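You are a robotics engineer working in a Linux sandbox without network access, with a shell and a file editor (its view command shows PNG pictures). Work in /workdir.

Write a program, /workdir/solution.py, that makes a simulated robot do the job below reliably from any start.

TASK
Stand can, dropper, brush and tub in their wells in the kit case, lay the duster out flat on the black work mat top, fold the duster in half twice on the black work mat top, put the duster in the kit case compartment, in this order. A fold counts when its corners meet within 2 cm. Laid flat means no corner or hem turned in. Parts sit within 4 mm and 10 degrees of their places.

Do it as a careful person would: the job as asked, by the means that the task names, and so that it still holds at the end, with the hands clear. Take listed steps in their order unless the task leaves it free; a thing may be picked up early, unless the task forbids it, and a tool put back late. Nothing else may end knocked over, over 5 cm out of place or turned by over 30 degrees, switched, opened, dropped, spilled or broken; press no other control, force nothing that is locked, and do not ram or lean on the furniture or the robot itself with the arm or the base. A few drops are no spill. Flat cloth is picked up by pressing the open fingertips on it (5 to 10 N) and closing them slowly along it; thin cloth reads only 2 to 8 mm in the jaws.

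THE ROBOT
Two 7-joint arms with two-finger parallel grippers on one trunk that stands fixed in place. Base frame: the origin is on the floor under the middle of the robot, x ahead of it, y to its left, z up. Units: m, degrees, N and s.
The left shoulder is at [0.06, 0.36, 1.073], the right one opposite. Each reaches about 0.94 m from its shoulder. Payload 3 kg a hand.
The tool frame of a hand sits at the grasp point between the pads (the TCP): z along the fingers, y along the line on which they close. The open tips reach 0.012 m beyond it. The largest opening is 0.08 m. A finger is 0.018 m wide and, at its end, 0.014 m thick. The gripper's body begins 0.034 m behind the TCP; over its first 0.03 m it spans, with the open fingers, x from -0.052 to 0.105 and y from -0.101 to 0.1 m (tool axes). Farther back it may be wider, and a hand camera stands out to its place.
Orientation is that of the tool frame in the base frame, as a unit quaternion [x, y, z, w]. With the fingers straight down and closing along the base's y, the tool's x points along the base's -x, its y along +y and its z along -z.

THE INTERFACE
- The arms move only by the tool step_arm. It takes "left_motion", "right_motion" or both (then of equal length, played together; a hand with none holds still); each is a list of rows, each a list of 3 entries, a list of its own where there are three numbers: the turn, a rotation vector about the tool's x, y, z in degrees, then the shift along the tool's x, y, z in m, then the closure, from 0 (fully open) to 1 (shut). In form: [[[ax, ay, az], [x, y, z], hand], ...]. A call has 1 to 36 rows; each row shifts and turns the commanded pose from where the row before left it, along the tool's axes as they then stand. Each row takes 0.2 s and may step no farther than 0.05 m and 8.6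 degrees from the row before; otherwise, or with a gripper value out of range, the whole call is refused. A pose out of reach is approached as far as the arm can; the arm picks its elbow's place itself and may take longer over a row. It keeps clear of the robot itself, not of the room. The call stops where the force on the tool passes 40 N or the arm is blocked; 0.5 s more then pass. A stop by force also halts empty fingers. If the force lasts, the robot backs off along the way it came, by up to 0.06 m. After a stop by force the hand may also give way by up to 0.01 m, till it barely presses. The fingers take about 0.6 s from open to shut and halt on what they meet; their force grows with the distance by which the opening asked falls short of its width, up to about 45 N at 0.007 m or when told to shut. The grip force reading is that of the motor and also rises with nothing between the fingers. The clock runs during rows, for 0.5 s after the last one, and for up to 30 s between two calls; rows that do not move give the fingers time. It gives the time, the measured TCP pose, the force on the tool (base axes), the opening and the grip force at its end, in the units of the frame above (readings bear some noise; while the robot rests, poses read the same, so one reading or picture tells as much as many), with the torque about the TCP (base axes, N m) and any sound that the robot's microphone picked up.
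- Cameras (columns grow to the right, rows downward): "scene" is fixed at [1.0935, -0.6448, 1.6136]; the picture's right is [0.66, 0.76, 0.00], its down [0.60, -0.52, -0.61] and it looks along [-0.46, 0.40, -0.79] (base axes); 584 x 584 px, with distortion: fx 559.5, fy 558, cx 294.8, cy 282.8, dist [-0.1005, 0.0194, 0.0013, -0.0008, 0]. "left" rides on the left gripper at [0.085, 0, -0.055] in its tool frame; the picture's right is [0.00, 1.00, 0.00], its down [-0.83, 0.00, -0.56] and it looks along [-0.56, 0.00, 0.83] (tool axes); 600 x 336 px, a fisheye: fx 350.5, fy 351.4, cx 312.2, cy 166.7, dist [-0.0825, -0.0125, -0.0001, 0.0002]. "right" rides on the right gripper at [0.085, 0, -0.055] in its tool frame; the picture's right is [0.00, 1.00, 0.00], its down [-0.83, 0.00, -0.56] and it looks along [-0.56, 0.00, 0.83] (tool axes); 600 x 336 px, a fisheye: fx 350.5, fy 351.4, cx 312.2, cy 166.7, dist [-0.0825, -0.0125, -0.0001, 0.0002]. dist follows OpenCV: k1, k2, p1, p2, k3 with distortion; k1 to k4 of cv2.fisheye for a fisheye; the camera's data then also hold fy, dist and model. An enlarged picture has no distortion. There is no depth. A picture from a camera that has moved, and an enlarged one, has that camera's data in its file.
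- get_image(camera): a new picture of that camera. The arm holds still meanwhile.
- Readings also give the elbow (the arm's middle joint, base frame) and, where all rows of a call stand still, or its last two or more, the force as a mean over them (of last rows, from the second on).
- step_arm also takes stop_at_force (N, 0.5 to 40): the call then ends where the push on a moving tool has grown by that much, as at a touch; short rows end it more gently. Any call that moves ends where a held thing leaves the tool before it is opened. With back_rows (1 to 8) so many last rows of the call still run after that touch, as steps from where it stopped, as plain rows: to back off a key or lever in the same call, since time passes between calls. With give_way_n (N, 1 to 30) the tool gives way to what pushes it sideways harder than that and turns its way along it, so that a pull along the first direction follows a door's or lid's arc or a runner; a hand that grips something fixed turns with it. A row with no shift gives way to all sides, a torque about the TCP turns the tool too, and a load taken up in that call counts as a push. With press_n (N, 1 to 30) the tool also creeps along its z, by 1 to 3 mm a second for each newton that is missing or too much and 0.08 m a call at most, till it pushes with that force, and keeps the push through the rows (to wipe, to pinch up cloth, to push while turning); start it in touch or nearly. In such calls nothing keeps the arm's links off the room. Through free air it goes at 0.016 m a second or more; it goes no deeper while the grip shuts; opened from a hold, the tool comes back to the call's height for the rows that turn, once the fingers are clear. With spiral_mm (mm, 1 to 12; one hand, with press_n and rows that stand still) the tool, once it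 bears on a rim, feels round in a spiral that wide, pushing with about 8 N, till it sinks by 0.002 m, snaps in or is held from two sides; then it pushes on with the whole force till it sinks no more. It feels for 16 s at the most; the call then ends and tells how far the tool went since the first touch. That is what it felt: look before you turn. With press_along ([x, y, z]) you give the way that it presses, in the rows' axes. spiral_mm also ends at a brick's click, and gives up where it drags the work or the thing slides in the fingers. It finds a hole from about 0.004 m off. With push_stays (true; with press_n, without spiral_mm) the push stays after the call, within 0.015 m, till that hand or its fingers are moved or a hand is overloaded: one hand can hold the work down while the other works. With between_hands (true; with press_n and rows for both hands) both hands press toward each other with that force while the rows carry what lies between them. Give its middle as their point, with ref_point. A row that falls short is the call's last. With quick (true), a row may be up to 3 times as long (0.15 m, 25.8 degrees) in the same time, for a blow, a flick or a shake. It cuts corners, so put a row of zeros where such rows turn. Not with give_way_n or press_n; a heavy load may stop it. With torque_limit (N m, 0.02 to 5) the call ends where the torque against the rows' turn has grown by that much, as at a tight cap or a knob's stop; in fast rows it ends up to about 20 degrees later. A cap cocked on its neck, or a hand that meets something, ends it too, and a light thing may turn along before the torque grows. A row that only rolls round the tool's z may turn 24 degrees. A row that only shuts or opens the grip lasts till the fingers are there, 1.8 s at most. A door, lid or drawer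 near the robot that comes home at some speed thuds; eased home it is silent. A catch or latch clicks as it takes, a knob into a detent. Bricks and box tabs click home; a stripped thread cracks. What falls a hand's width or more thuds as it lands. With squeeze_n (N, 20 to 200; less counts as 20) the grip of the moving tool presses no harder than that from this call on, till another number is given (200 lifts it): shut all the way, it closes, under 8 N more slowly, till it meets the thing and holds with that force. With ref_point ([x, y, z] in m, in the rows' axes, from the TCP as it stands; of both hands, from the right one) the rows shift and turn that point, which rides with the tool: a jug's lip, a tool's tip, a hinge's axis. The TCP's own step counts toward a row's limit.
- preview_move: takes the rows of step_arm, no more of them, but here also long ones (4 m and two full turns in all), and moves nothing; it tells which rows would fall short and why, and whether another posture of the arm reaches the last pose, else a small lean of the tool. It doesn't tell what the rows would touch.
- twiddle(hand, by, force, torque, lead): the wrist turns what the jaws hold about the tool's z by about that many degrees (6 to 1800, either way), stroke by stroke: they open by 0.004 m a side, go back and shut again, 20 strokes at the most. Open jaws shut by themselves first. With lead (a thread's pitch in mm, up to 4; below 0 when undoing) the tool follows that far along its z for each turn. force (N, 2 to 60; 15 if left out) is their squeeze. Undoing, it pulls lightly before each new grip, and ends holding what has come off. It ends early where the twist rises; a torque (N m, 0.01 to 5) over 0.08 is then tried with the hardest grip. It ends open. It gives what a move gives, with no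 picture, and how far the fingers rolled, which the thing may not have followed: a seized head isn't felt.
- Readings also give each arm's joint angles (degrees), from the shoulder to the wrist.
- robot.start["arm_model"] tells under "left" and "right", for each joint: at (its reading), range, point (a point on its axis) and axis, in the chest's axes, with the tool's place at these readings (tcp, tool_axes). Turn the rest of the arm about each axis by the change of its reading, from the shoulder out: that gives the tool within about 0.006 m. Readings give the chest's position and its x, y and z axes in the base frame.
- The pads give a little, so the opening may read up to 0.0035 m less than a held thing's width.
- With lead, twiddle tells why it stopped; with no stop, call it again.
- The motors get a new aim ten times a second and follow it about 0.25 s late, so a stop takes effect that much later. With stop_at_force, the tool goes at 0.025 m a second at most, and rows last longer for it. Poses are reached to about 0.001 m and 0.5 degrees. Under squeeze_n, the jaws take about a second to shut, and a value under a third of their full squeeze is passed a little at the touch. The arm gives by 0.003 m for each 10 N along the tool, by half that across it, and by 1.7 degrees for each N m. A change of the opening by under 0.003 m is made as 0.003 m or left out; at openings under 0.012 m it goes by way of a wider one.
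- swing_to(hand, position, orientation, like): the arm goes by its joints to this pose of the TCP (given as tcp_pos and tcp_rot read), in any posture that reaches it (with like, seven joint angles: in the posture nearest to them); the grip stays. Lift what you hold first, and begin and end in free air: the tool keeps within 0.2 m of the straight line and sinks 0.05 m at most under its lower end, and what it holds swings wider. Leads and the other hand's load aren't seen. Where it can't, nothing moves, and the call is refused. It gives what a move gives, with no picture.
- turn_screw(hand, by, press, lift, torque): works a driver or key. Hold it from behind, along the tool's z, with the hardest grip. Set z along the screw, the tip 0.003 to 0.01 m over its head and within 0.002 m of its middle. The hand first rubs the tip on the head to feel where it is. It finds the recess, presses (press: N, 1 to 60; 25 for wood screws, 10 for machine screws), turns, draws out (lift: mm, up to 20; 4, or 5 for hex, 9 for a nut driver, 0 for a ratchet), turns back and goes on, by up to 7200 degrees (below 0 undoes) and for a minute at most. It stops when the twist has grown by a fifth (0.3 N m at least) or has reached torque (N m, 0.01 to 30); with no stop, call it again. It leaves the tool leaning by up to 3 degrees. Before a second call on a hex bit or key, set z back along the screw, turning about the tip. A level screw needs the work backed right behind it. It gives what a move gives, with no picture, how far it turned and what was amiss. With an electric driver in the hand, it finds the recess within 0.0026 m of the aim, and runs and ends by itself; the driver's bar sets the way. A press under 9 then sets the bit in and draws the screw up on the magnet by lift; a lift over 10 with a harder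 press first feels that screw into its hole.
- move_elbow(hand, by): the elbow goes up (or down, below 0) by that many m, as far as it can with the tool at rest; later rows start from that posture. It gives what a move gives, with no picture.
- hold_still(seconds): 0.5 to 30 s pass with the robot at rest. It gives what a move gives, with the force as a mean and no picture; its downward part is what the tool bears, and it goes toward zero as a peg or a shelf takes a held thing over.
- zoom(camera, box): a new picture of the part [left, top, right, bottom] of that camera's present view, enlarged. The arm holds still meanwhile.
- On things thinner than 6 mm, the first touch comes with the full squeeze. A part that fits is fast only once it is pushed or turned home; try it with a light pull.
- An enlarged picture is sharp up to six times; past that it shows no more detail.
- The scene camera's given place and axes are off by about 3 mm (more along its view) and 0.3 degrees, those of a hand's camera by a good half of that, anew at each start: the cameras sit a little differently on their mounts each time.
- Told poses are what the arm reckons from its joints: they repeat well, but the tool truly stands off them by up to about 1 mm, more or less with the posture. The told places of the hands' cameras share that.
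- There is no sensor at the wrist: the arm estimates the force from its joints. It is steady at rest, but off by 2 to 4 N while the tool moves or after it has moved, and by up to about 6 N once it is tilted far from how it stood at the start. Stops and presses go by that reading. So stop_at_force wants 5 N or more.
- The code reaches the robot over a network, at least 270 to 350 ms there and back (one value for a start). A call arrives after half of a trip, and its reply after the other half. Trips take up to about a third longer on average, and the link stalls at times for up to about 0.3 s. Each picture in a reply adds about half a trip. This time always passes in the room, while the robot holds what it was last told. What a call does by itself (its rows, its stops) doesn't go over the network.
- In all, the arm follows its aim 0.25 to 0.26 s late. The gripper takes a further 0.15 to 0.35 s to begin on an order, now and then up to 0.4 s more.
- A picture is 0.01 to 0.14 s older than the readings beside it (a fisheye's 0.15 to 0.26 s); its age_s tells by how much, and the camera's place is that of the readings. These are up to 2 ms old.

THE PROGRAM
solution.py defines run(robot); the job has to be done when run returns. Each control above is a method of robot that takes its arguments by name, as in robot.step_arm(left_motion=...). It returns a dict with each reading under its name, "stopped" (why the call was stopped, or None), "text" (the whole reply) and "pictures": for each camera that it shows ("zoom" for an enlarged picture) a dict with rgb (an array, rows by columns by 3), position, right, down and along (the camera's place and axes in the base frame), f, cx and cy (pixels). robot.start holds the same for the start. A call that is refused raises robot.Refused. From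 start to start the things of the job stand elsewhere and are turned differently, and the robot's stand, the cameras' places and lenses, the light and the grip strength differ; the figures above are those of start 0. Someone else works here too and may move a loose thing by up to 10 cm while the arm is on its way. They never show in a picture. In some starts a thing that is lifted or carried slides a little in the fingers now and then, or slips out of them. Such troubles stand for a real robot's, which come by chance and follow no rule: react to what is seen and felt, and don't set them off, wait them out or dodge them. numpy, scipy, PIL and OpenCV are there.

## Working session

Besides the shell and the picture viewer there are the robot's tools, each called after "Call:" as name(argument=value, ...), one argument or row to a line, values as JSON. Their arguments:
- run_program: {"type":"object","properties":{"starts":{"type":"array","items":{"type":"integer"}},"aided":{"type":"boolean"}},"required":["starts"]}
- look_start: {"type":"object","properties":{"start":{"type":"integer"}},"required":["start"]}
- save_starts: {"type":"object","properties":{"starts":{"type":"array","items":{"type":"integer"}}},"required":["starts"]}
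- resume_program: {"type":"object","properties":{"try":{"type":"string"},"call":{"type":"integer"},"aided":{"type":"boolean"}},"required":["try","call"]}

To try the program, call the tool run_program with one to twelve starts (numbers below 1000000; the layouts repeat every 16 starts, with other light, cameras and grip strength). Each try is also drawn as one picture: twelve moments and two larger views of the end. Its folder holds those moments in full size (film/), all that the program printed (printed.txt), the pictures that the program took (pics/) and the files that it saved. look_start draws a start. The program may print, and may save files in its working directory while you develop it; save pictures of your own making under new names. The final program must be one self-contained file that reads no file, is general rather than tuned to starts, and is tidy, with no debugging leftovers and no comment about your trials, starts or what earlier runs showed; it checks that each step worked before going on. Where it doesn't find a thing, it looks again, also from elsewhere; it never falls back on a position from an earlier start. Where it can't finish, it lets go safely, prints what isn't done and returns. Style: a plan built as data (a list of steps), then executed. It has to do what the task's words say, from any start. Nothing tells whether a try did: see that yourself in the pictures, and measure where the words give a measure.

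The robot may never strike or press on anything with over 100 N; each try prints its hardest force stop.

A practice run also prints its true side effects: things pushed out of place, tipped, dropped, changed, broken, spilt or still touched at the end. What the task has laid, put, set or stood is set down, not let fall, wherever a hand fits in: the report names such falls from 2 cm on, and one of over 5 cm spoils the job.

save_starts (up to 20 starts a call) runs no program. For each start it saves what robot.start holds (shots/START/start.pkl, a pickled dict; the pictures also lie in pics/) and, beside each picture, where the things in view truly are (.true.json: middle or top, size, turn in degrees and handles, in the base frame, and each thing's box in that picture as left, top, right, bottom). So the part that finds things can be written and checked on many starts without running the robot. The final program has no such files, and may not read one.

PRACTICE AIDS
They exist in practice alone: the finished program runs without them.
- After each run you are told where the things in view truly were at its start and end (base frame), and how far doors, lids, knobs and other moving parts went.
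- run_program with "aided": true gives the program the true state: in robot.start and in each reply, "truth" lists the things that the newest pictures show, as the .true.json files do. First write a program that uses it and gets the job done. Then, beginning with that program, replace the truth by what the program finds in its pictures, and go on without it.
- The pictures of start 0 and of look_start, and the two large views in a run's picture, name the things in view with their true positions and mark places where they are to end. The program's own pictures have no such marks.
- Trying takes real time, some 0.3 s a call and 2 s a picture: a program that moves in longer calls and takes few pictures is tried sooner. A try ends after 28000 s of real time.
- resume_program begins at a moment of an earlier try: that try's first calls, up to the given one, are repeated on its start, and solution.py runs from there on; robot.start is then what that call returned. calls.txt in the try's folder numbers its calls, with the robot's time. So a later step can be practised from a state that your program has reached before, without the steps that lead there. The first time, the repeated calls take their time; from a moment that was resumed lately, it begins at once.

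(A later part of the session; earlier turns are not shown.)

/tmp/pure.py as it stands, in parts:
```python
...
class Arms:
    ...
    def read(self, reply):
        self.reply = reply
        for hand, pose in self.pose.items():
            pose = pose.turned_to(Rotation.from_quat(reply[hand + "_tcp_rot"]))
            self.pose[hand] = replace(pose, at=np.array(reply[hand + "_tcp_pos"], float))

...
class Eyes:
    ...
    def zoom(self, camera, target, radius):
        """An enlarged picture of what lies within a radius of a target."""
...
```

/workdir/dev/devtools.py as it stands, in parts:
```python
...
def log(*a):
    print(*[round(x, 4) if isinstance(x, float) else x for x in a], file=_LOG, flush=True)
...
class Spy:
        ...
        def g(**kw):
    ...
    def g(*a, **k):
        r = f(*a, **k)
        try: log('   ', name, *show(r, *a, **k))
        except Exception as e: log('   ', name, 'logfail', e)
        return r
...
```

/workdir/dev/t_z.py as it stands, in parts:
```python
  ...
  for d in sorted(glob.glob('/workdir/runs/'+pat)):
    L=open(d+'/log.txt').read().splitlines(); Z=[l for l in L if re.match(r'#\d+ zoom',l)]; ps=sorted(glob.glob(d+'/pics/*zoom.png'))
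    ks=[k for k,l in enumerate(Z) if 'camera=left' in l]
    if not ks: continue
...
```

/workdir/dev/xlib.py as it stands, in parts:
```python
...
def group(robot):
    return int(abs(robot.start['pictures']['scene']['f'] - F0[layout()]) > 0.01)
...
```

View /tmp/m.png

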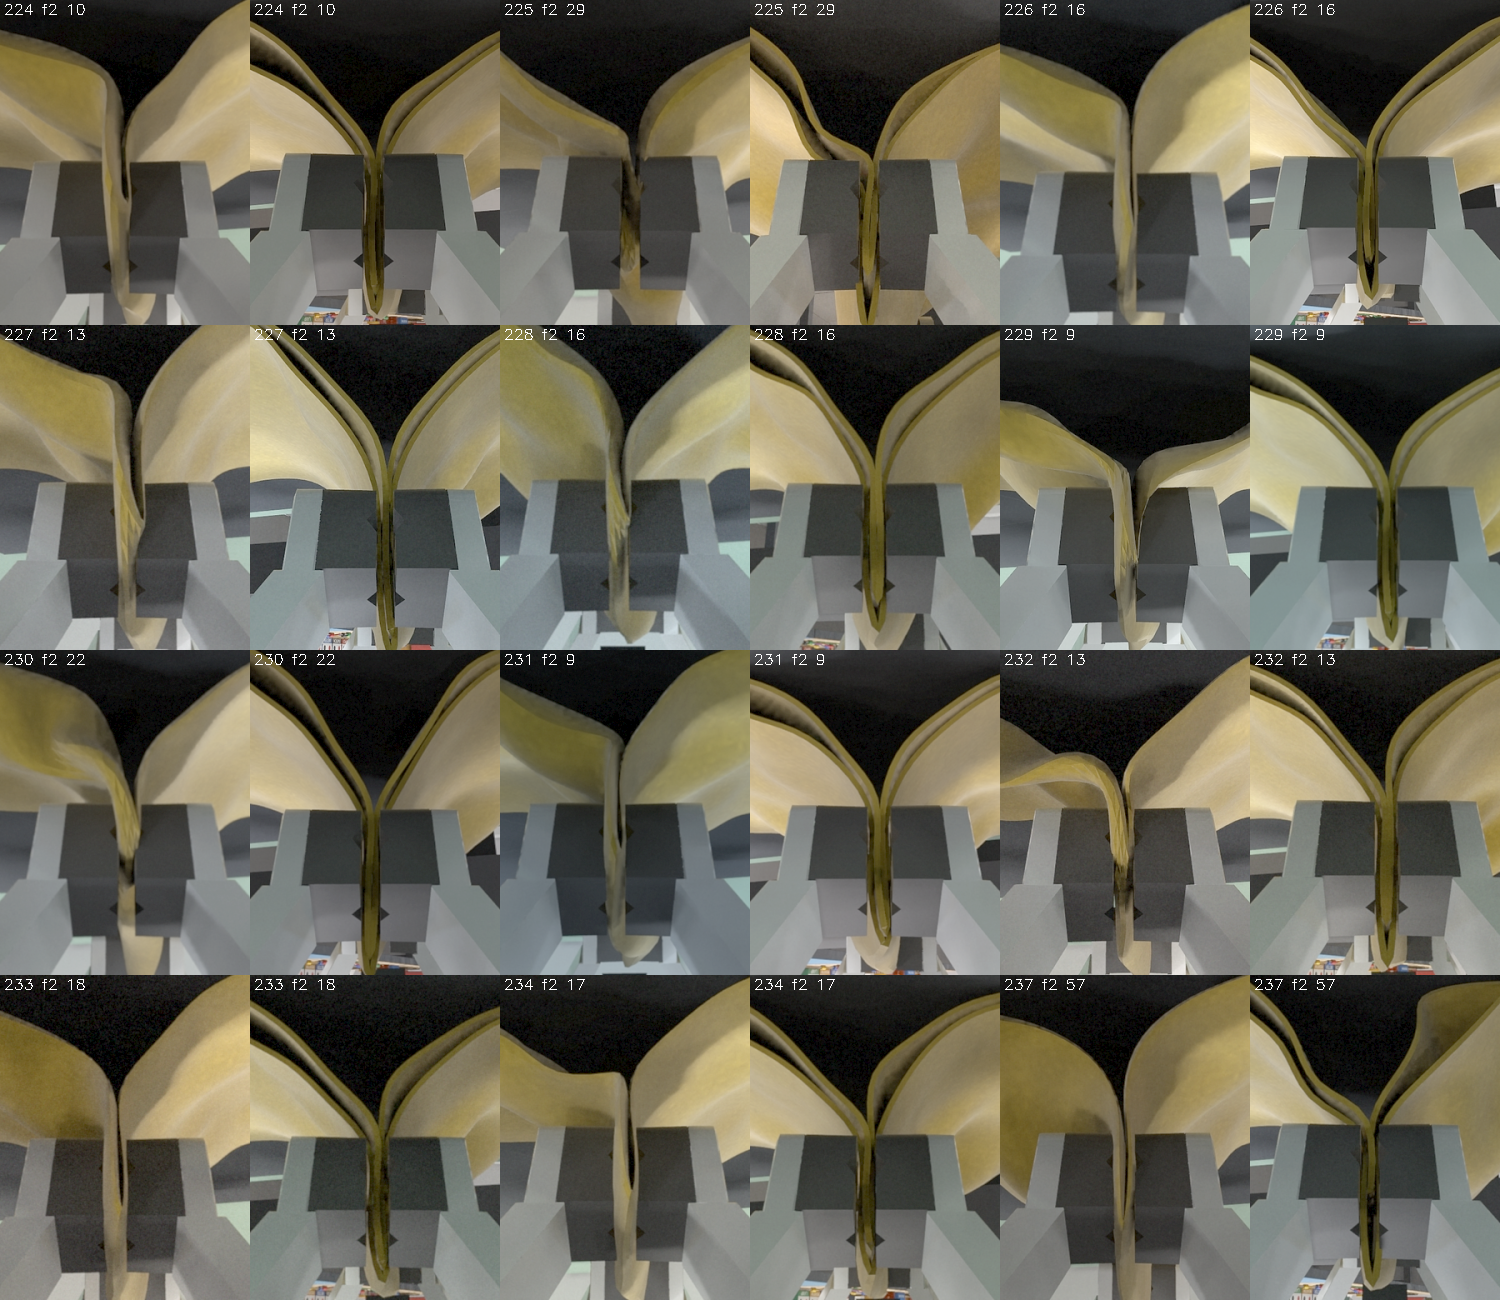

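```bash
cd /workdir; cat > dev/t_f9.py <<'E'
"""offsets of the corners (a: toward the open side, t: toward the free ends) at the drape's end, after the fold and in the case"""
import sys,json,numpy as np,glob,re
f=lambda X:' '.join(f"{v:3.0f}" for v in X)
def md(E): return max(np.linalg.norm(p-q) for p in E for q in E)*1e3
def fr(C,deg):
    t=np.array([np.cos(np.radians(deg)),np.sin(np.radians(deg)),0]); a=np.array([t[1],-t[0],0]); C=np.array(C); X=(C-C.mean(0))*1e3
    return f"a {f(X@a)} t {f(X@t)} ={md(C):3.0f}"
for run in sys.argv[1:]:
  for d in sorted(glob.glob(f'/workdir/runs/{run}')):
    L=open(d+'/log.txt').read().splitlines(); R=[json.loads(l[4:]) for l in L if l.startswith('REC')]
    l=[r for r in R if r['tag']=='lift' and 'again' in r['stage'] and r['C']]; dr=[r for r in R if r['tag']=='draped']; e=[r for r in R if r.get('aim')==4 and r['C']]; s=[r for r in R if r.get('aim')==5 and r['C']]
    if not e: continue
    out=d.split('start')[-1]
    if l: C=np.array(l[-1]['C']); t=C[[0,3]].mean(0)-C[[1,2]].mean(0); t/=np.linalg.norm(t); u=np.array(l[-1]['right'])-l[-1]['left']; u/=np.linalg.norm(u); tt=np.array([-u[1],u[0],0]); out+=f" lift S {(C[[0,3]].mean(0)-C[[1,2]].mean(0))@u*1e3:3.0f} dt {((C[[0,3]].mean(0)+C[[1,2]].mean(0))-2*np.array(l[-1]['right']))@tt*1e3:3.0f}"
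    if dr: out+=f" | z {dr[-1]['left'][2]*1e3-700:.1f} {dr[-1]['right'][2]*1e3-700:.1f} pre {md(np.array(dr[-1]['C'])):3.0f}"
    out+=' | f2 '+fr(e[-1]['C'],60)
    if s: out+=' | end '+fr(s[-1]['C'],90)+' z '+f(np.array(s[-1]['C'])[:,2]*1e3-744)
    m=re.findall(r'w([\d.]+) end',open(d+'/printed.txt').read()); print(out,*m)
E
python3 dev/t_f9.py '098_*'; python3 - <<'E'
import glob,cv2,numpy as np
ims=[]
for d in sorted(glob.glob('/workdir/runs/098_*')):
    L=[l for l in open(d+'/log.txt') if l.startswith('#') and ' zoom ' in l or l.startswith('   JUDGE')]
    ps=sorted(glob.glob(d+'/pics/*zoom.png')); k=-1; J={}
    for l in L:
        if l.startswith('#'): k+=1
        else: J[l.split()[1]]=k
    for s in '45':
        im=cv2.imread(ps[J[s]]); hsv=cv2.cvtColor(im,cv2.COLOR_BGR2HSV); m=((hsv[...,0]>18)&(hsv[...,0]<34)&(hsv[...,1]>120)).astype(np.uint8); n,lab,st,c=cv2.connectedComponentsWithStats(m); i=1+st[1:,4].argmax(); r=int(np.sqrt(st[i,4])*0.78)
        im=cv2.getRectSubPix(im,(2*r,2*r),tuple(c[i])); im=cv2.resize(im,(250,250),interpolation=cv2.INTER_AREA); cv2.putText(im,d[-3:],(3,14),0,0.5,(255,255,255),1); ims.append(im)
cv2.imwrite('/tmp/m.png',np.vstack([np.hstack(ims[i:i+6]) for i in range(0,len(ims),6)]))
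E
```

```text
224 lift S   1 dt   2 | z 64.6 65.2 pre  11 | f2 a  -2  -4   1   5 t   2   1  -6   3 = 10 | end a  -3  -2   1   5 t  -0   2   1  -2 =  8 z   4   3   1   2 8.0
225 lift S  17 dt   4 | z 63.9 64.8 pre  29 | f2 a   7 -15  -6  14 t   4   0  -8   4 = 29 | end a   8 -13  -9  14 t   0   4   1  -6 = 29 z   1   3   1   1 3.9
226 lift S  -6 dt   2 | z 64.9 64.6 pre  15 | f2 a  -4  -4   6   1 t   2   4  -9   3 = 16 | end a  -4  -3   5   0 t   2   6  -7  -0 = 15 z   4   2   1   4 3.3
227 lift S  -1 dt  -2 | z 67.3 65.8 pre  15 | f2 a  -1  -3   1   3 t   1   4  -8   3 = 13 | end a  -4  -3   1   5 t  -3  11   1  -9 = 22 z   4   5   1   5 8.8
228 lift S  -3 dt   1 | z 69.3 65.3 pre  18 | f2 a  -6   0   4   1 t   3   2  -9   4 = 16 | end a  -7   1   3   3 t   2  11  -4  -9 = 19 z   5   5   1   2 10.6
229 lift S  -3 dt   1 | z 67.4 64.6 pre  10 | f2 a  -4   0   1   3 t   2   1  -6   3 =  9 | end a  -4  -2  -1   6 t   1   9  -5  -5 = 16 z   6   5   1   1 8.3
230 lift S  12 dt   3 | z 67.5 64.0 pre  23 | f2 a   4  -9  -7  12 t   3   2  -8   3 = 22 | end a   1 -12  -9  20 t   7   5  -5  -6 = 34 z   1   3   1   1 3.6
231 lift S   4 dt  -2 | z 65.9 64.7 pre  11 | f2 a  -3  -2  -0   5 t   2   1  -5   2 =  9 | end a  -4  -4  -0  10 t  -1   8  -0  -7 = 21 z   5   4   1   4 9.6
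232 lift S  -2 dt   6 | z 66.0 65.0 pre  15 | f2 a  -1  -4  -0   5 t   4   1  -8   3 = 13 | end a  -3  -3   1   4 t   2   2  -3  -2 =  8 z   4   3   1   5 9.9
233 lift S   4 dt   5 | z 65.6 65.2 pre  18 | f2 a   2  -8  -3   9 t   3   1  -7   3 = 18 | end a   2  -6  -2   7 t  -3   6   3  -6 = 18 z   3   4   1   1 10.8
234 lift S   4 dt   6 | z 65.7 64.0 pre  16 | f2 a   3  -8  -4   9 t   2   2  -6   2 = 17 | end a   2  -4  -4   8 t  -1   2  -1  -0 = 12 z   1   3   1   1 7.1
237 lift S   9 dt  -0 | z 66.0 66.0 pre  67 | f2 a  13 -38   7  19 t  -2   6  -7   3 = 57 | end a  10 -34   7  16 t  -5  12  -6  -0 = 52 z   2   7   1   1 3.2
```

View /tmp/m.png

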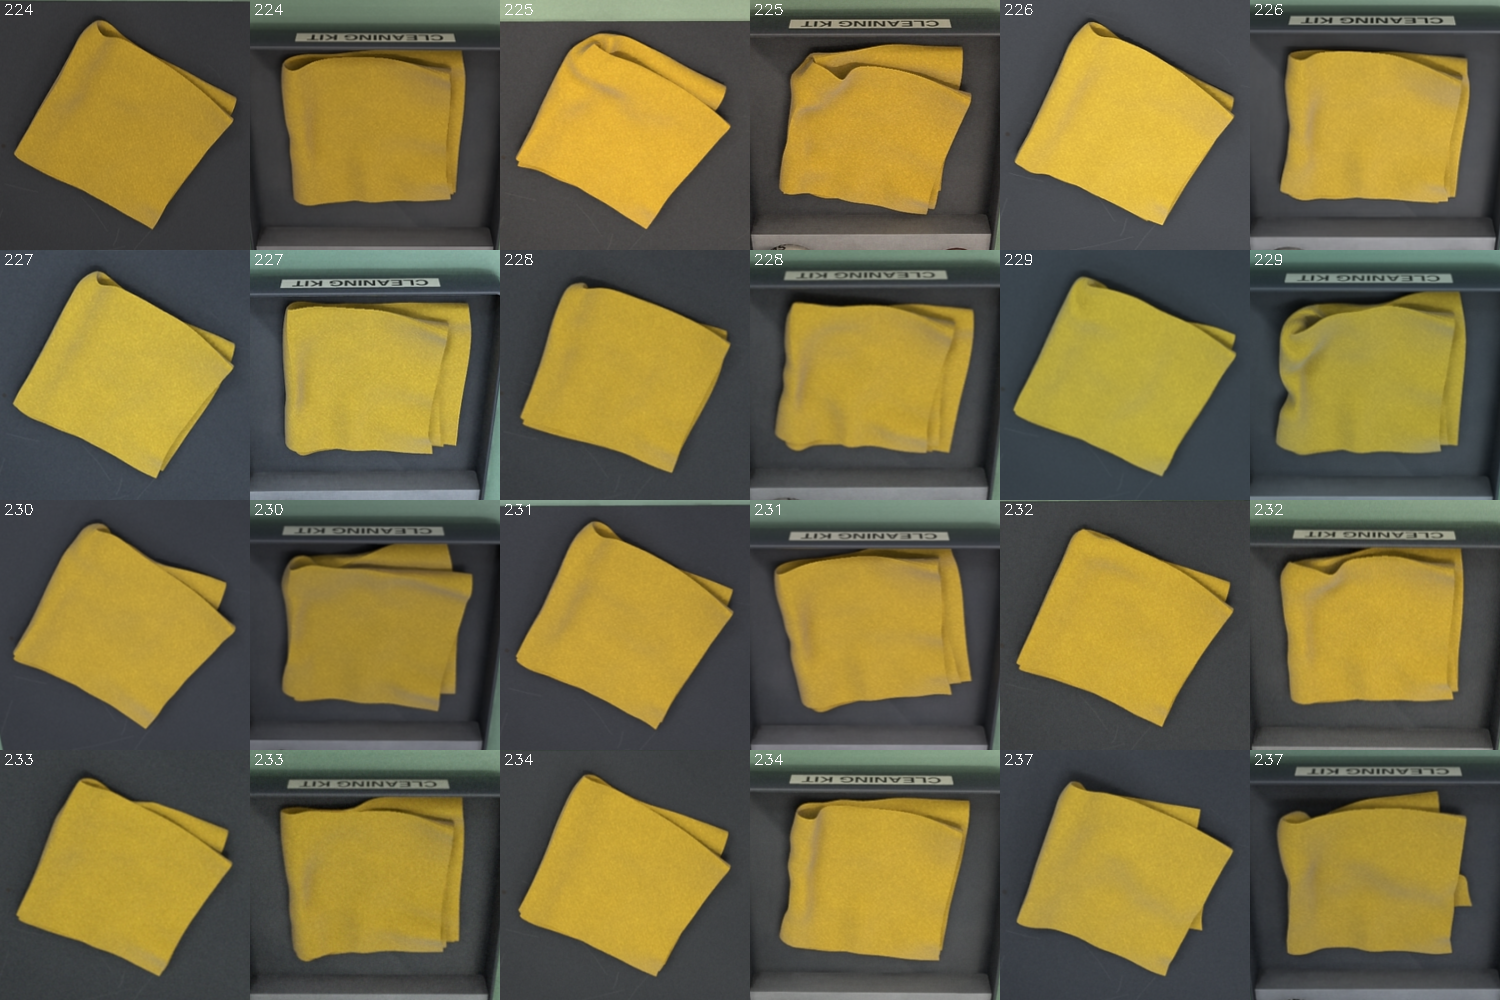

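```bash
cd /workdir; cat > dev/t_sk.py <<'E'
import sys,json,numpy as np,glob,re
f=lambda X:' '.join(f"{v:4.0f}" for v in X)
for run in sys.argv[1:]:
  for d in sorted(glob.glob(f'/workdir/runs/{run}')):
    L=open(d+'/log.txt').read().splitlines(); R=[json.loads(l[4:]) for l in L if l.startswith('REC')]
    l=[r for r in R if r['tag']=='lift' and 'again' in r['stage'] and r['C']]; s=[r for r in R if r.get('aim')==3 and r['C']]; e=[r for r in R if r.get('aim')==4 and r['C']]
    if not(l and s and e): continue
    u=np.array(l[-1]['right'])-l[-1]['left']; u[2]=0; u/=np.linalg.norm(u); t=np.array([-u[1],u[0],0])
    C0=np.array(s[-1]['C']); C1=np.array(l[-1]['C']); E=np.array(e[-1]['C']); Q=np.array(s[-1]['Q'])
    S=lambda C,u:(C[[0,3]].mean(0)-C[[1,2]].mean(0))@u*1e3
    u2=np.array([np.cos(np.radians(-30)),np.sin(np.radians(-30)),0])
    i=max(k for k,x in enumerate(L) if '===== fold the duster again' in x); P=[x for x in L[i:i+14] if 'press_n' in x][0]
    hp=np.array([eval(x) for x in re.findall(r'\| [lr] (\[[^\]]*\])',P)]); 
    Qs=Q[np.argsort(Q@u)]; cl,op=Qs[:2],Qs[2:]
    w=lambda X:X[np.argsort(X@t)]
    cl,op=w(cl),w(op)
    print(d[-3:], f"S0 {S(C0,u):4.0f} S1 {S(C1,u):4.0f} S2 {S(E,u2):4.0f}", '| closed ends', f((cl-hp[0])@t*1e3), 'open ends', f((op-hp[1])@t*1e3), 'true', f((C0-hp[1])@t*1e3), '| closed tilt', f([(cl[1]-cl[0])@u*1e3, (op[1]-op[0])@u*1e3]), '| lift t', f((C1-l[-1]['right'])@t*1e3), 'a', f(((C1-l[-1]['right'])-(C0-hp[1]))@u*1e3))
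E
python3 dev/t_sk.py '098_*' '088_*'
```

```text
224 S0   10 S1    1 S2    3 | closed ends -134  135 open ends -134  132 true  131 -137 -134  133 | closed tilt   10    9 | lift t   92  -93  -91   96 a   -3    6    5   -4
225 S0    8 S1   17 S2   21 | closed ends -134  135 open ends -135  132 true  133 -136 -134  134 | closed tilt    7    8 | lift t   88  -86  -85   90 a   16    7    8   15
226 S0   10 S1   -6 S2   -2 | closed ends -134  135 open ends -133  132 true  131 -138 -134  135 | closed tilt    7    9 | lift t   94  -95  -91   96 a   -6    9    9   -7
227 S0   13 S1   -1 S2    2 | closed ends -134  136 open ends -134  133 true  132 -136 -135  134 | closed tilt   13   13 | lift t   81  -86  -83   84 a   -3   10   10   -5
228 S0    9 S1   -3 S2   -5 | closed ends -128  130 open ends -133  131 true  134 -136 -133  133 | closed tilt   13    9 | lift t   92  -91  -90   91 a   -1   11   10   -1
229 S0    5 S1   -3 S2   -1 | closed ends -134  136 open ends -134  130 true  133 -135 -136  133 | closed tilt    7    7 | lift t   94  -95  -92   95 a    1    6    7   -2
230 S0    7 S1   12 S2   16 | closed ends -134  136 open ends -133  132 true  137 -132 -131  136 | closed tilt    9    7 | lift t   89  -89  -84   90 a   12    6    6   11
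231 S0    9 S1    4 S2    2 | closed ends -134  135 open ends -133  132 true  132 -138 -135  133 | closed tilt    7   10 | lift t   91  -95  -95   94 a   -1    2    2   -5
232 S0   10 S1   -2 S2    4 | closed ends -134  136 open ends -133  134 true  134 -135 -133  136 | closed tilt   10   12 | lift t   92  -89  -87   97 a    0   10    8   -5
233 S0    7 S1    4 S2   12 | closed ends -134  136 open ends -133  133 true  132 -136 -134  134 | closed tilt    7    7 | lift t   93  -90  -89   96 a    0    3    2   -2
234 S0    7 S1    4 S2   12 | closed ends -134  137 open ends -133  133 true  133 -135 -135  135 | closed tilt    7    7 | lift t   93  -89  -89   98 a    2    3    3   -1
237 S0    7 S1    9 S2   31 | closed ends -134  136 open ends -133  132 true  129 -140 -135  133 | closed tilt    7   10 | lift t   88  -93  -88   91 a    0   -3   -2   -2
t10 S0    2 S1    1 S2   -1 | closed ends -134  136 open ends -132  131 true  134 -134 -134  133 | closed tilt    6    4 | lift t  102  -96  -96   97 a   -2   -3   -1   -2
209 S0   14 S1    7 S2    3 | closed ends -132  135 open ends -134  131 true  128 -141 -138  131 | closed tilt   11   13 | lift t   91  -98  -94   93 a   -0    7    7    0
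211 S0   14 S1    4 S2   -5 | closed ends -132  136 open ends -134  131 true  131 -137 -136  133 | closed tilt   17   17 | lift t   84  -88  -86   86 a   -0    9   10   -1
212 S0   12 S1  -16 S2  -10 | closed ends -133  136 open ends -134  131 true  133 -136 -136  132 | closed tilt   12   14 | lift t   94  -81  -79   92 a   -5   23   25   -4
213 S0   12 S1    4 S2    5 | closed ends -132  137 open ends -134  130 true  129 -141 -135  132 | closed tilt   10   12 | lift t  107 -104  -95  101 a  -12   -5    2   -8
216 S0   11 S1    8 S2   14 | closed ends -134  137 open ends -136  131 true  125 -141 -138  130 | closed tilt    9   12 | lift t   97 -104  -96   99 a   -3   -2    3   -3
220 S0   11 S1    5 S2    5 | closed ends -134  136 open ends -135  131 true  132 -136 -137  133 | closed tilt   11   11 | lift t   95  -94  -93   96 a   -0    6    7    1
223 S0   12 S1    4 S2    3 | closed ends -134  137 open ends -134  130 true  131 -137 -135  133 | closed tilt   11   12 | lift t   96  -96  -94   97 a   -1    6    6   -2
rt4 S0    5 S1    1 S2    6 | closed ends -134  136 open ends -134  132 true  132 -138 -135  133 | closed tilt    6    6 | lift t   97  -95  -93   99 a    1    4    4   -1
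rt5 S0   12 S1    8 S2    4 | closed ends -133  136 open ends -135  131 true  129 -140 -136  134 | closed tilt    9   11 | lift t   99 -102  -97  102 a   -3    1    1   -3
rt6 S0    9 S1    6 S2    5 | closed ends -133  135 open ends -134  130 true  131 -137 -134  134 | closed tilt    5    8 | lift t   96  -97  -94   98 a    2    3    4   -1
rt7 S0   18 S1   -8 S2  -16 | closed ends -134  137 open ends -135  129 true  126 -143 -137  130 | closed tilt   15   18 | lift t   89  -96  -80   92 a   -7   16   21   -8
```

```bash
cd /workdir; python3 - <<'E'
import sys,glob,cv2,numpy as np,re
ims=[]
for s in (225,230,233,234,224,226,229,232):
    d=f'runs/098_start{s}'
    L=open(d+'/log.txt').read().splitlines(); Z=[l for l in L if re.match(r'#\d+ zoom',l)]; ps=sorted(glob.glob(d+'/pics/*zoom.png'))
    k=[k for k,l in enumerate(Z) if 'camera=left' in l][-1]
    im=cv2.imread(ps[k]); im=cv2.resize(im,(380,380),interpolation=cv2.INTER_AREA); im=np.clip(255*(im/255.)**0.7,0,255).astype(np.uint8); cv2.putText(im,str(s),(3,14),0,0.5,(255,255,255),1); ims.append(im)
    k=[k for k,l in enumerate(L) if 'JUDGE 3' in l][-1]; n=sum(1 for l in L[:k] if re.match(r'#\d+ zoom',l))-1
    im=cv2.imread(ps[n]); h,w=im.shape[:2]; im=cv2.resize(im[int(.08*h):int(.78*h),int(.15*w):int(.85*w)],(380,380),interpolation=cv2.INTER_AREA); ims.append(im)
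cv2.imwrite('/tmp/m.png',np.vstack([np.hstack(ims[i:i+4]) for i in range(0,len(ims),4)]))
E
for s in 225 230 237; do grep -A9 '===== fold the duster again' runs/098_start$s/log.txt | grep -E '=====|press_n|stop_at|l8' | sed -E 's/J\[[^]]*\] //g; s/real=[0-9]+ //; s/ T-?[0-9.]+//g; s/,press_along=\[[^]]*\]//' | cut -c1-220; done
```

```text
===== fold the duster again call 196
#200 t=425.6 l4,r4,stop_at_force=7   | l [0.6847,-0.1257,0.7614] F[1.0,0.3,-0.3] w0.0585 g0.0 R-0.17 | r [0.797,-0.161,0.7603] F[2.1,0.5,0.1] w0.0601 g0.0 R-0.11
#201 t=431.9 l18,r18,press_n=7   | l [0.6868,-0.1263,0.7587] F[1.8,2.7,7.8] w0.0035 g33.1 R0.1 | r [0.7993,-0.1602,0.7563] F[-2.4,-0.6,7.6] w0.0078 g23.1 R-0.06
===== fold the duster again call 138
#142 t=301.4 l4,r4,stop_at_force=7   | l [0.639,-0.1234,0.7613] F[2.0,0.9,0.5] w0.06 g0.0 R-0.11 | r [0.7508,-0.1605,0.7618] F[-0.1,-0.6,1.6] w0.06 g0.0 R-0.1
#143 t=311.4 l18,r18,press_n=7   | l [0.6396,-0.124,0.7585] F[2.4,-1.0,6.9] w0.0029 g45.2 R-0.17 | r [0.7508,-0.1603,0.7572] F[-1.7,-0.2,7.0] w0.0065 g5.3 R-0.05
===== fold the duster again call 135
#139 t=304.9 l4,r4,stop_at_force=7   | l [0.635,-0.12,0.7614] F[-0.2,0.0,2.2] w0.0597 g0.0 R-0.05 | r [0.7472,-0.1542,0.7609] F[-1.7,-2.6,0.5] w0.0599 g0.1 R-0.14
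#140 t=316.7 l18,r18,press_n=7   | l [0.6357,-0.1211,0.7598] F[3.4,-1.2,7.0] w0.0041 g10.5 R-0.02 | r [0.7477,-0.1537,0.7574] F[-2.4,0.1,6.9] w0.0097 g25.7 R-0.13
#141 t=320.7 l8,r8   | l [0.6363,-0.121,0.7608] F[0.6,-0.6,1.9] w0.0035 g27.1 R0.06 | r [0.7473,-0.1536,0.7586] F[-1.6,-1.1,-2.3] w0.0035 g27.1 R-0.14
```

View /tmp/m.png

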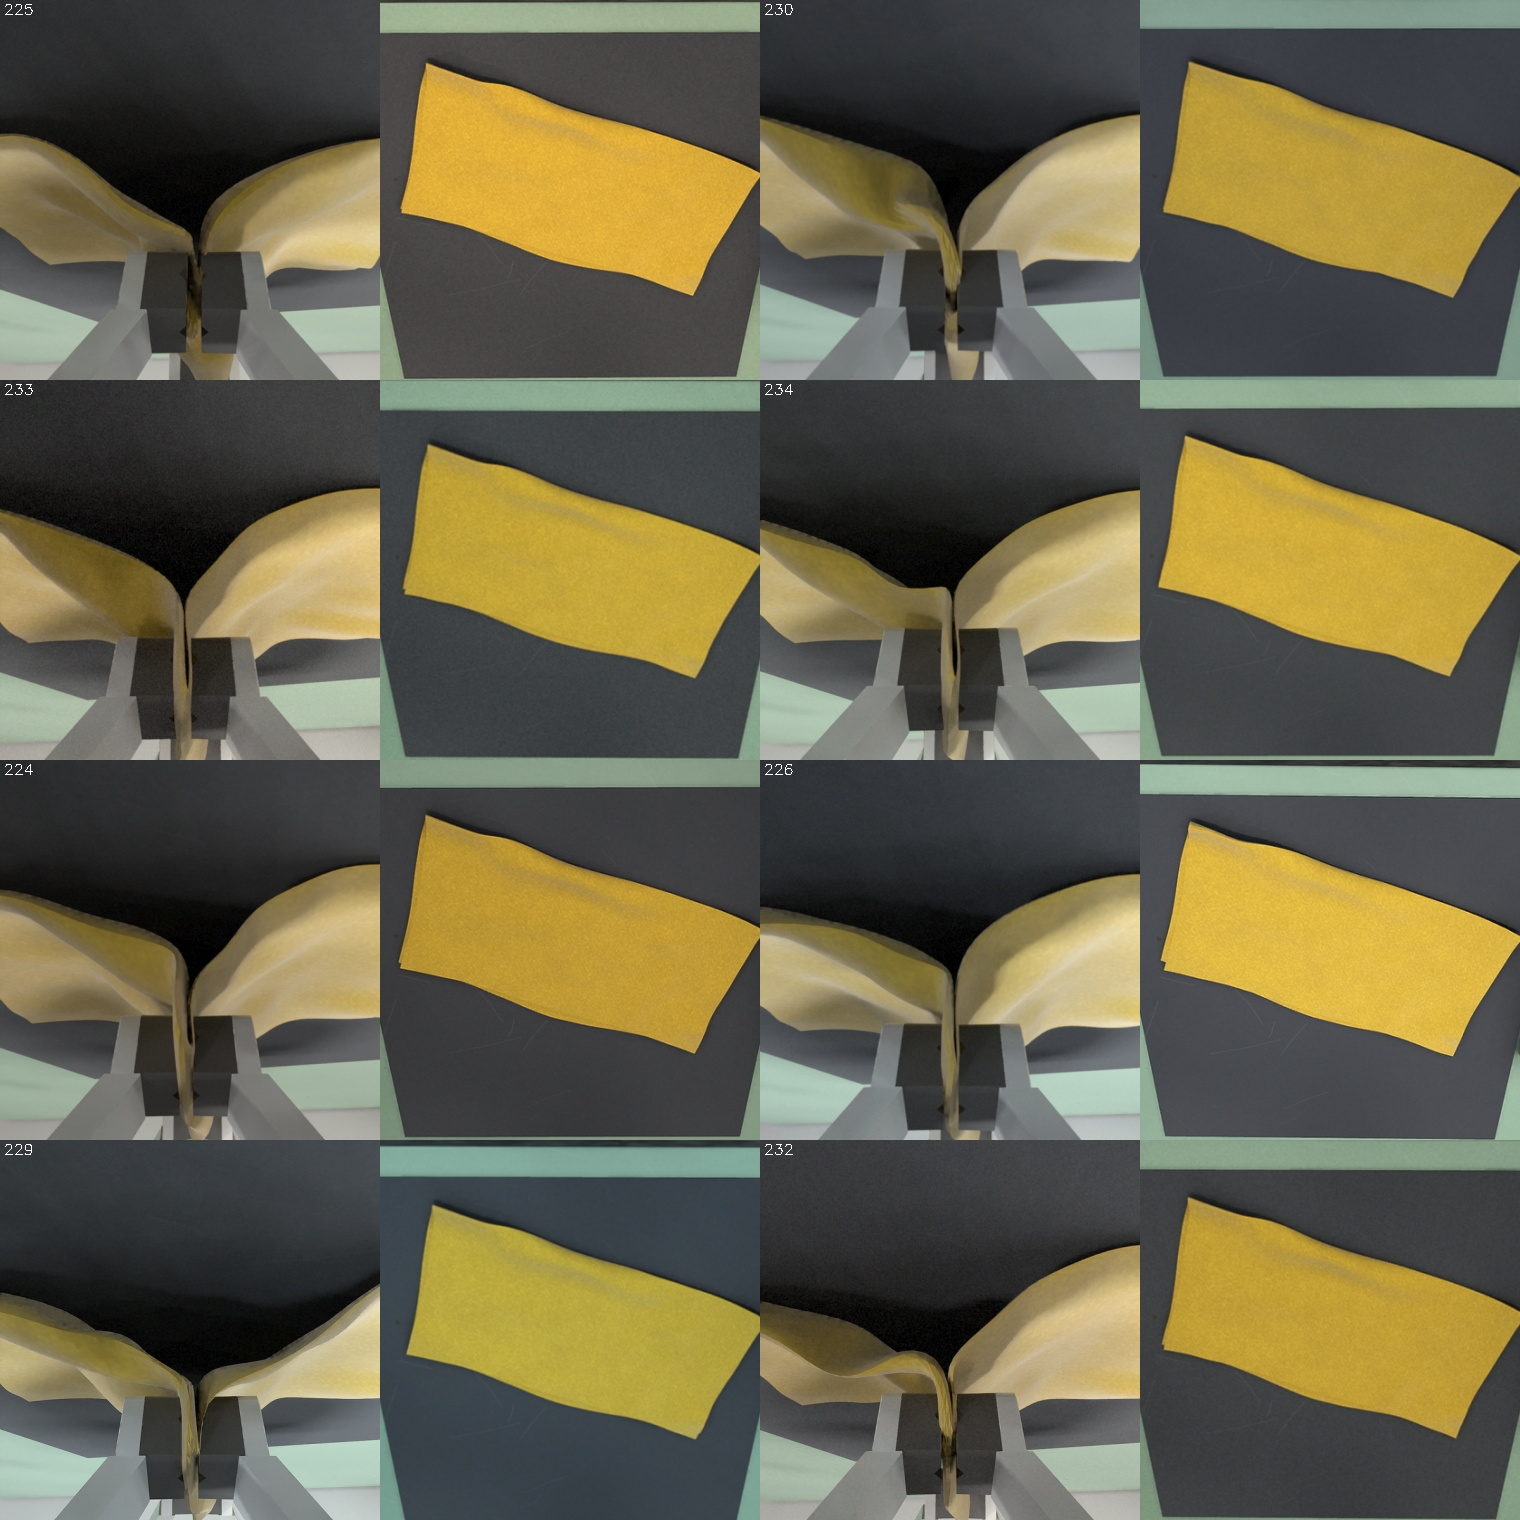

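```bash
cd /workdir; cat > dev/t_w.py <<'E'
import sys,glob,re
for run in sys.argv[1:]:
  for d in sorted(glob.glob(f'/workdir/runs/{run}')):
    L=open(d+'/log.txt').read().splitlines(); m=re.search(r'f2 (\d+)',open(d+'/printed.txt').read())
    for i in [k for k,x in enumerate(L) if '===== fold the duster again' in x]:
        P=[x for x in L[i:i+16] if x.startswith('#')]; j=next((k for k,x in enumerate(P) if 'press_n' in x),None)
        if j is None: continue
        T=[float(re.search(r' t=([\d.]+)',x).group(1)) for x in P[j-1:j+1]]
        print(d[-3:], m and m.group(1), f"{T[1]-T[0]:.1f}s", *[' '.join(f"{h}{float(w)*1e3:.1f}g{float(g):.0f}z{float(z)*1e3-750:.1f}" for h,z,w,g in re.findall(r'\| ([lr]) \[[^\]]*,([\d.]+)\] F\S* w([\d.]+) g([\d.]+)',x))+' |' for x in P[j:j+3] if 'zoom' not in x])
E
python3 dev/t_w.py '098_*'
```

```text
224 10 8.9s l3.2g29z9.1 r3.8g37z6.9 | l3.2g30z43.5 r3.8g37z42.8 |
225 29 6.3s l3.5g33z8.7 r7.8g23z6.3 | r3.9g33z8.9 | l3.5g33z43.3 r3.9g34z48.3 |
226 16 16.5s l4.3g9z8.8 r4.0g25z8.0 | l3.5g25z9.2 | l3.2g26z42.8 r4.0g25z44.2 |
227 13 9.7s l7.4g2z8.7 r6.3g2z7.0 | l3.1g41z13.3 r3.2g41z13.8 | l3.1g41z52.1 r3.2g41z52.9 |
228 16 3.0s l44.8g0z8.7 r44.2g0z6.8 | l8.7g23z14.2 r0.0g11z14.0 | l9.3g23z13.3 |
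228 16 11.4s l8.2g4z8.5 r4.4g22z8.3 | l6.9g4z9.6 | l3.5g23z14.1 |
229 9 13.2s l3.3g39z8.0 r4.0g39z7.1 | l3.3g39z43.1 r4.0g39z40.8 |
230 22 10.0s l2.9g45z8.5 r6.5g5z7.2 | r3.6g46z11.3 | l2.9g46z45.5 r3.6g45z49.0 |
231 9 8.3s l3.6g25z8.7 r4.6g25z7.9 | l3.1g25z43.6 r4.6g25z40.8 |
232 13 4.9s l3.5g23z8.3 r4.2g26z7.4 | l3.5g23z42.5 r4.2g26z42.1 |
233 18 5.7s l3.4g27z9.7 r4.3g27z7.2 | l3.4g27z44.3 r4.3g27z45.0 |
234 17 11.8s l3.4g37z9.4 r3.7g36z7.1 | l3.4g36z43.0 r3.7g36z43.1 |
237 57 11.8s l4.1g10z9.8 r9.7g26z7.4 | l3.5g27z10.8 r3.5g27z8.6 | l3.5g28z43.8 r3.5g27z48.7 |
```

```bash
cd /workdir; cat dev/x_s5.py | cut -c1-260; for d in runs/07[1-9]_* runs/081_* runs/08[3-5]_*; do echo "${d#runs/}: $(cat $d/printed.txt | tr '\n' ' ' | cut -c1-330)"; done; grep -A8 '===== put the duster' runs/098_start227/log.txt | sed -E 's/J\[[^]]*\] //g; s/real=[0-9]+ //; s/ T-?[0-9.]+//g; s/,press_along=\[[^]]*\]//' | cut -c1-200
```

```text
def stow5(self, depth=0.032, clear=0.004, lean=3, pics=False, force=7, stations=None, rel=0.022, first=(0.02, 0.775), trace=False, ease=False):
    case, rim, middle, H, A = self.bench.case, self.outline.rim, self.outline.middle, self.hands, self.arms
    corners = self.outline.corners(FOLD_HEADING - 90)
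    out, along = heading(bearing(corners[0] - corners[1]) + 90), heading(case.yaw - 90)
    edge = middle + out * ((rim - middle) @ out)[np.abs(np.cross(rim - middle, out)[:, 2]) < 0.012].max()
    x, wall = np.mean(CASE_COMPARTMENT, 0)[0] + 0.004, CASE_OUTLINE[1][1]
    gap = depth + clear; C0 = own()
    def show(o, tag=''):
        self.eyes.zoom('scene', A.pose['right'].at - 0.04 * o, 0.11); C = own()[::-1]; d = C - C[2]
        print(tag, f"w{A.width('right')*1e3:.1f}/g{A.reply['right_gripper_force']:.0f}/z{A.pose['right'].at[2]*1e3:.1f}", mm(d @ -o), mm(d @ np.cross(UP, o)), '|', end=' ')
        if pics: self.eyes.zoom('right', A.pose['right'].at - 0.008 * UP, 0.04)
    H.pinch({"right": nip("right", edge + (clear - gap / 2) * out, bearing(out), -30, gap, -lean * out[:2], TOUCH_Z + 0.002)}, {"right": out})
    show(out); print('pushed', mm((own() - C0)[::-1] @ -out))
    turn = (bearing(along) - bearing(out) + 180) % 360 - 180
    sh = depth - 0.019
    stations = stations or ((0.11, 0.785, 0), (0.07, 0.815, -8), (0.035, 0.835, -12), (-0.02, 0.835, -12), (-0.08, 0.815, -8), (-0.125 + sh, 0.785, 0), (-0.158 + sh, 0.765, 8))
    way = [H.placed(H.middle() + first[0] * out, first[1])] + [H.placed(case.to_base(x, wall + y, 0), z, turn, (l + lean - 8) * along) for y, z, l in stations]
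    if trace:
        H.carry(way[:4], step=0.011); show(along); H.carry(way[4:], step=0.011); show(along)
    else: H.carry(way, step=0.011)
    H.release(along, opening=rel + 0.008, sweep=0.008)
    self.judge(STOWED, case.to_base(x, 0, MAT_Z))
def run(robot):
    b, D = resumed(robot, SQUARE); a = local(D)
    stow5(D, **V); print(a, local(D), D.stage, round(D.outline.share, 3))
071_start1: w2.0/g39/z756.7 w2.0/g40/z765.9 w2.0/g36/z757.2 w2.0/g36/z765.0 [[6,2],[-1,-7],[-2,0],[-4,5]]13 [[9,-7],[0,-7],[-2,3],[-6,11]]23 5 0.264 
072_start15: w8.1/g12/z758.0 w3.0/g31/z766.4 w4.9/g24/z762.5 w3.6/g19/z766.5 [[6,0],[3,-6],[-5,0],[-4,5]]14 [[13,-5],[0,-2],[-7,0],[-6,7]]23 5 0.266 
073_start1: w9.1/g38/z757.0 w3.5/g16/z769.0 [[6,2],[-1,-7],[-2,0],[-4,5]]13 [[6,-10],[0,1],[0,10],[-6,-1]]21 5 0.26 
074_start15: w11.3/g28/z756.5 w4.6/g7/z765.7 [[6,0],[3,-6],[-5,0],[-4,5]]14 [[8,-10],[2,2],[-4,7],[-5,1]]21 5 0.264 
076_start1: w3.7/g39/z758.2 w3.4/g39/z832.0 w3.4/g39/z764.6 [[6,2],[-1,-7],[-2,0],[-4,5]]13 [[27,3],[-47,-21],[3,6],[17,12]]77 5 0.24 
077_start1: w2.0/g39/z756.8 {'side': 0.02} [[6,0],[0,-7],[-2,1],[-4,6]]14 w2.2/g19/z756.8 {'side': -0.02} [[23,-31],[-6,4],[-7,11],[-9,16]]57 w1.9/g39/z757.6 {'lean': 14} [[23,-32],[-7,4],[-7,12],[-9,16]]58 w2.2/g20/z757.0 {'lean': 3} [[23,-30],[-7,3],[-7,12],[-9,15]]55 w2.2/g36/z756.6 {'depth': 0.027} [[23,-28],[-7,3],[-7,11],[-9,15]]54 
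078_start1: w2.0/g39/z757.7 w1.9/g39/z765.0 [[6,2],[-1,-7],[-2,0],[-4,5]]13 [[9,-6],[-1,-6],[-2,2],[-6,11]]23 5 0.263 
079_start15: w3.5/g31/z758.2 w3.4/g31/z763.8 [[6,0],[3,-6],[-5,0],[-4,5]]14 [[18,-20],[-2,3],[-9,5],[-7,11]]39 4 0.275 
081_start1: [12,7,0,10] [-3,-1,0,7] [3,3,1,2] | w2.0 [13,7,0,6] [-4,-1,0,7] [3,3,1,3] | pushed [12,11,11,7] [12,7,0,3] [-5,-1,0,5] [3,3,1,3] | [14,8,0,3] [-4,-1,0,4] [3,3,1,3] | [14,8,0,4] [-5,-2,0,5] [3,3,1,4] | [15,8,0,5] [-4,-1,0,5] [3,3,1,3] | [16,9,0,5] [-5,-1,0,5] [1,0,-1,1] | [18,9,0,7] [-7,-1,0,8] [-1,-1,-1,9] | [7,7,0,1] [-8,-2,0,9
083_start1: x[-3,-1,0,7] y[12,7,0,10] z[3,3,1,2] c2[77,93] =13 3 (-20, -20) (-8, 0) 3 z3.2 x[-3,-1,0,8] y[12,7,0,10] z[3,3,1,3] c2[70,94] =13 3 (-20, -20) (8, 0) 3 z2.4 x[-5,-2,0,7] y[12,8,0,10] z[3,3,1,3] c2[78,93] =13 3 (-20, -20) (0, 8) 3 z2.5 x[-5,-1,0,8] y[12,7,0,10] z[3,3,1,2] c2[78,1] =13 3 (-20, -20) (0, -8) 3 z2.9 x[-4,-1,0,8] y[13
084_start1:  w8.5/g39/z757.3 [12,7,0,8] [-5,-1,0,7] | pushed [7,7,7,5]  w3.0/g39/z832.3 [5,8,0,-4] [-6,-1,0,4] |  w3.1/g39/z766.8 [1,4,0,-3] [-12,-1,0,-4] | [[6,2],[-1,-7],[-2,0],[-4,5]]13 [[0,-3],[4,-1],[3,3],[-8,0]]12 5 0.247 
085_start15:  w11.2/g31/z757.2 [8,4,0,5] [-9,-9,0,3] | pushed [3,4,4,3]  w3.6/g7/z830.9 [7,6,0,-2] [-8,-9,0,1] |  w4.2/g9/z767.1 [6,4,0,-2] [-14,-8,0,-3] | [[6,0],[3,-6],[-5,0],[-4,5]]14 [[3,-4],[6,-3],[-2,2],[-7,5]]16 4 0.254 
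===== put the duster in the compartment call 157
#158 t=346.0 r11   | r [0.63,-0.2301,0.7812] F[-0.8,0.1,1.2] w0.0371 g0.0 R1.97
#159 t=347.7 r4,stop_at_force=7   | r [0.631,-0.232,0.7602] F[-1.7,0.9,1.8] w0.0371 g0.0 R2.06
#160 t=351.7 r13,press_n=7   | r [0.6419,-0.2183,0.7575] F[-2.4,-1.3,7.4] w0.0088 g40.5 R2.06
#161 t=359.8 r36   | r [0.6684,-0.5328,0.7776] F[-1.2,0.4,1.5] w0.0083 g38.4 R3.91
#162 t=362.0 r3   | r [0.6706,-0.5593,0.7636] F[-2.1,-0.8,1.9] w0.0083 g38.1 R0.15
#163 t=365.2 r11   | r [0.6703,-0.5823,0.8637] F[-1.4,-0.7,0.5] w0.0302 g0.0 R0.15
#164 t=368.8 l10,r10   | l [0.5206,0.2493,1.0403] F[-0.3,0.4,-1.1] w0.04 g0.1 R0.1 | r [0.4812,-0.5168,1.1287] F[-1.2,0.5,0.6] w0.0382 g0.1 R0.22
#165 swing_to hand=right,position=[0.4812, -0.5168, 1.1287],orientation=[0.0009999945000453748, 0.9999945000453747, 0.0029999835001046408, -0.00099999450003488],like=[0, 0, 0, 120, 0, 60, -0.114591520
```

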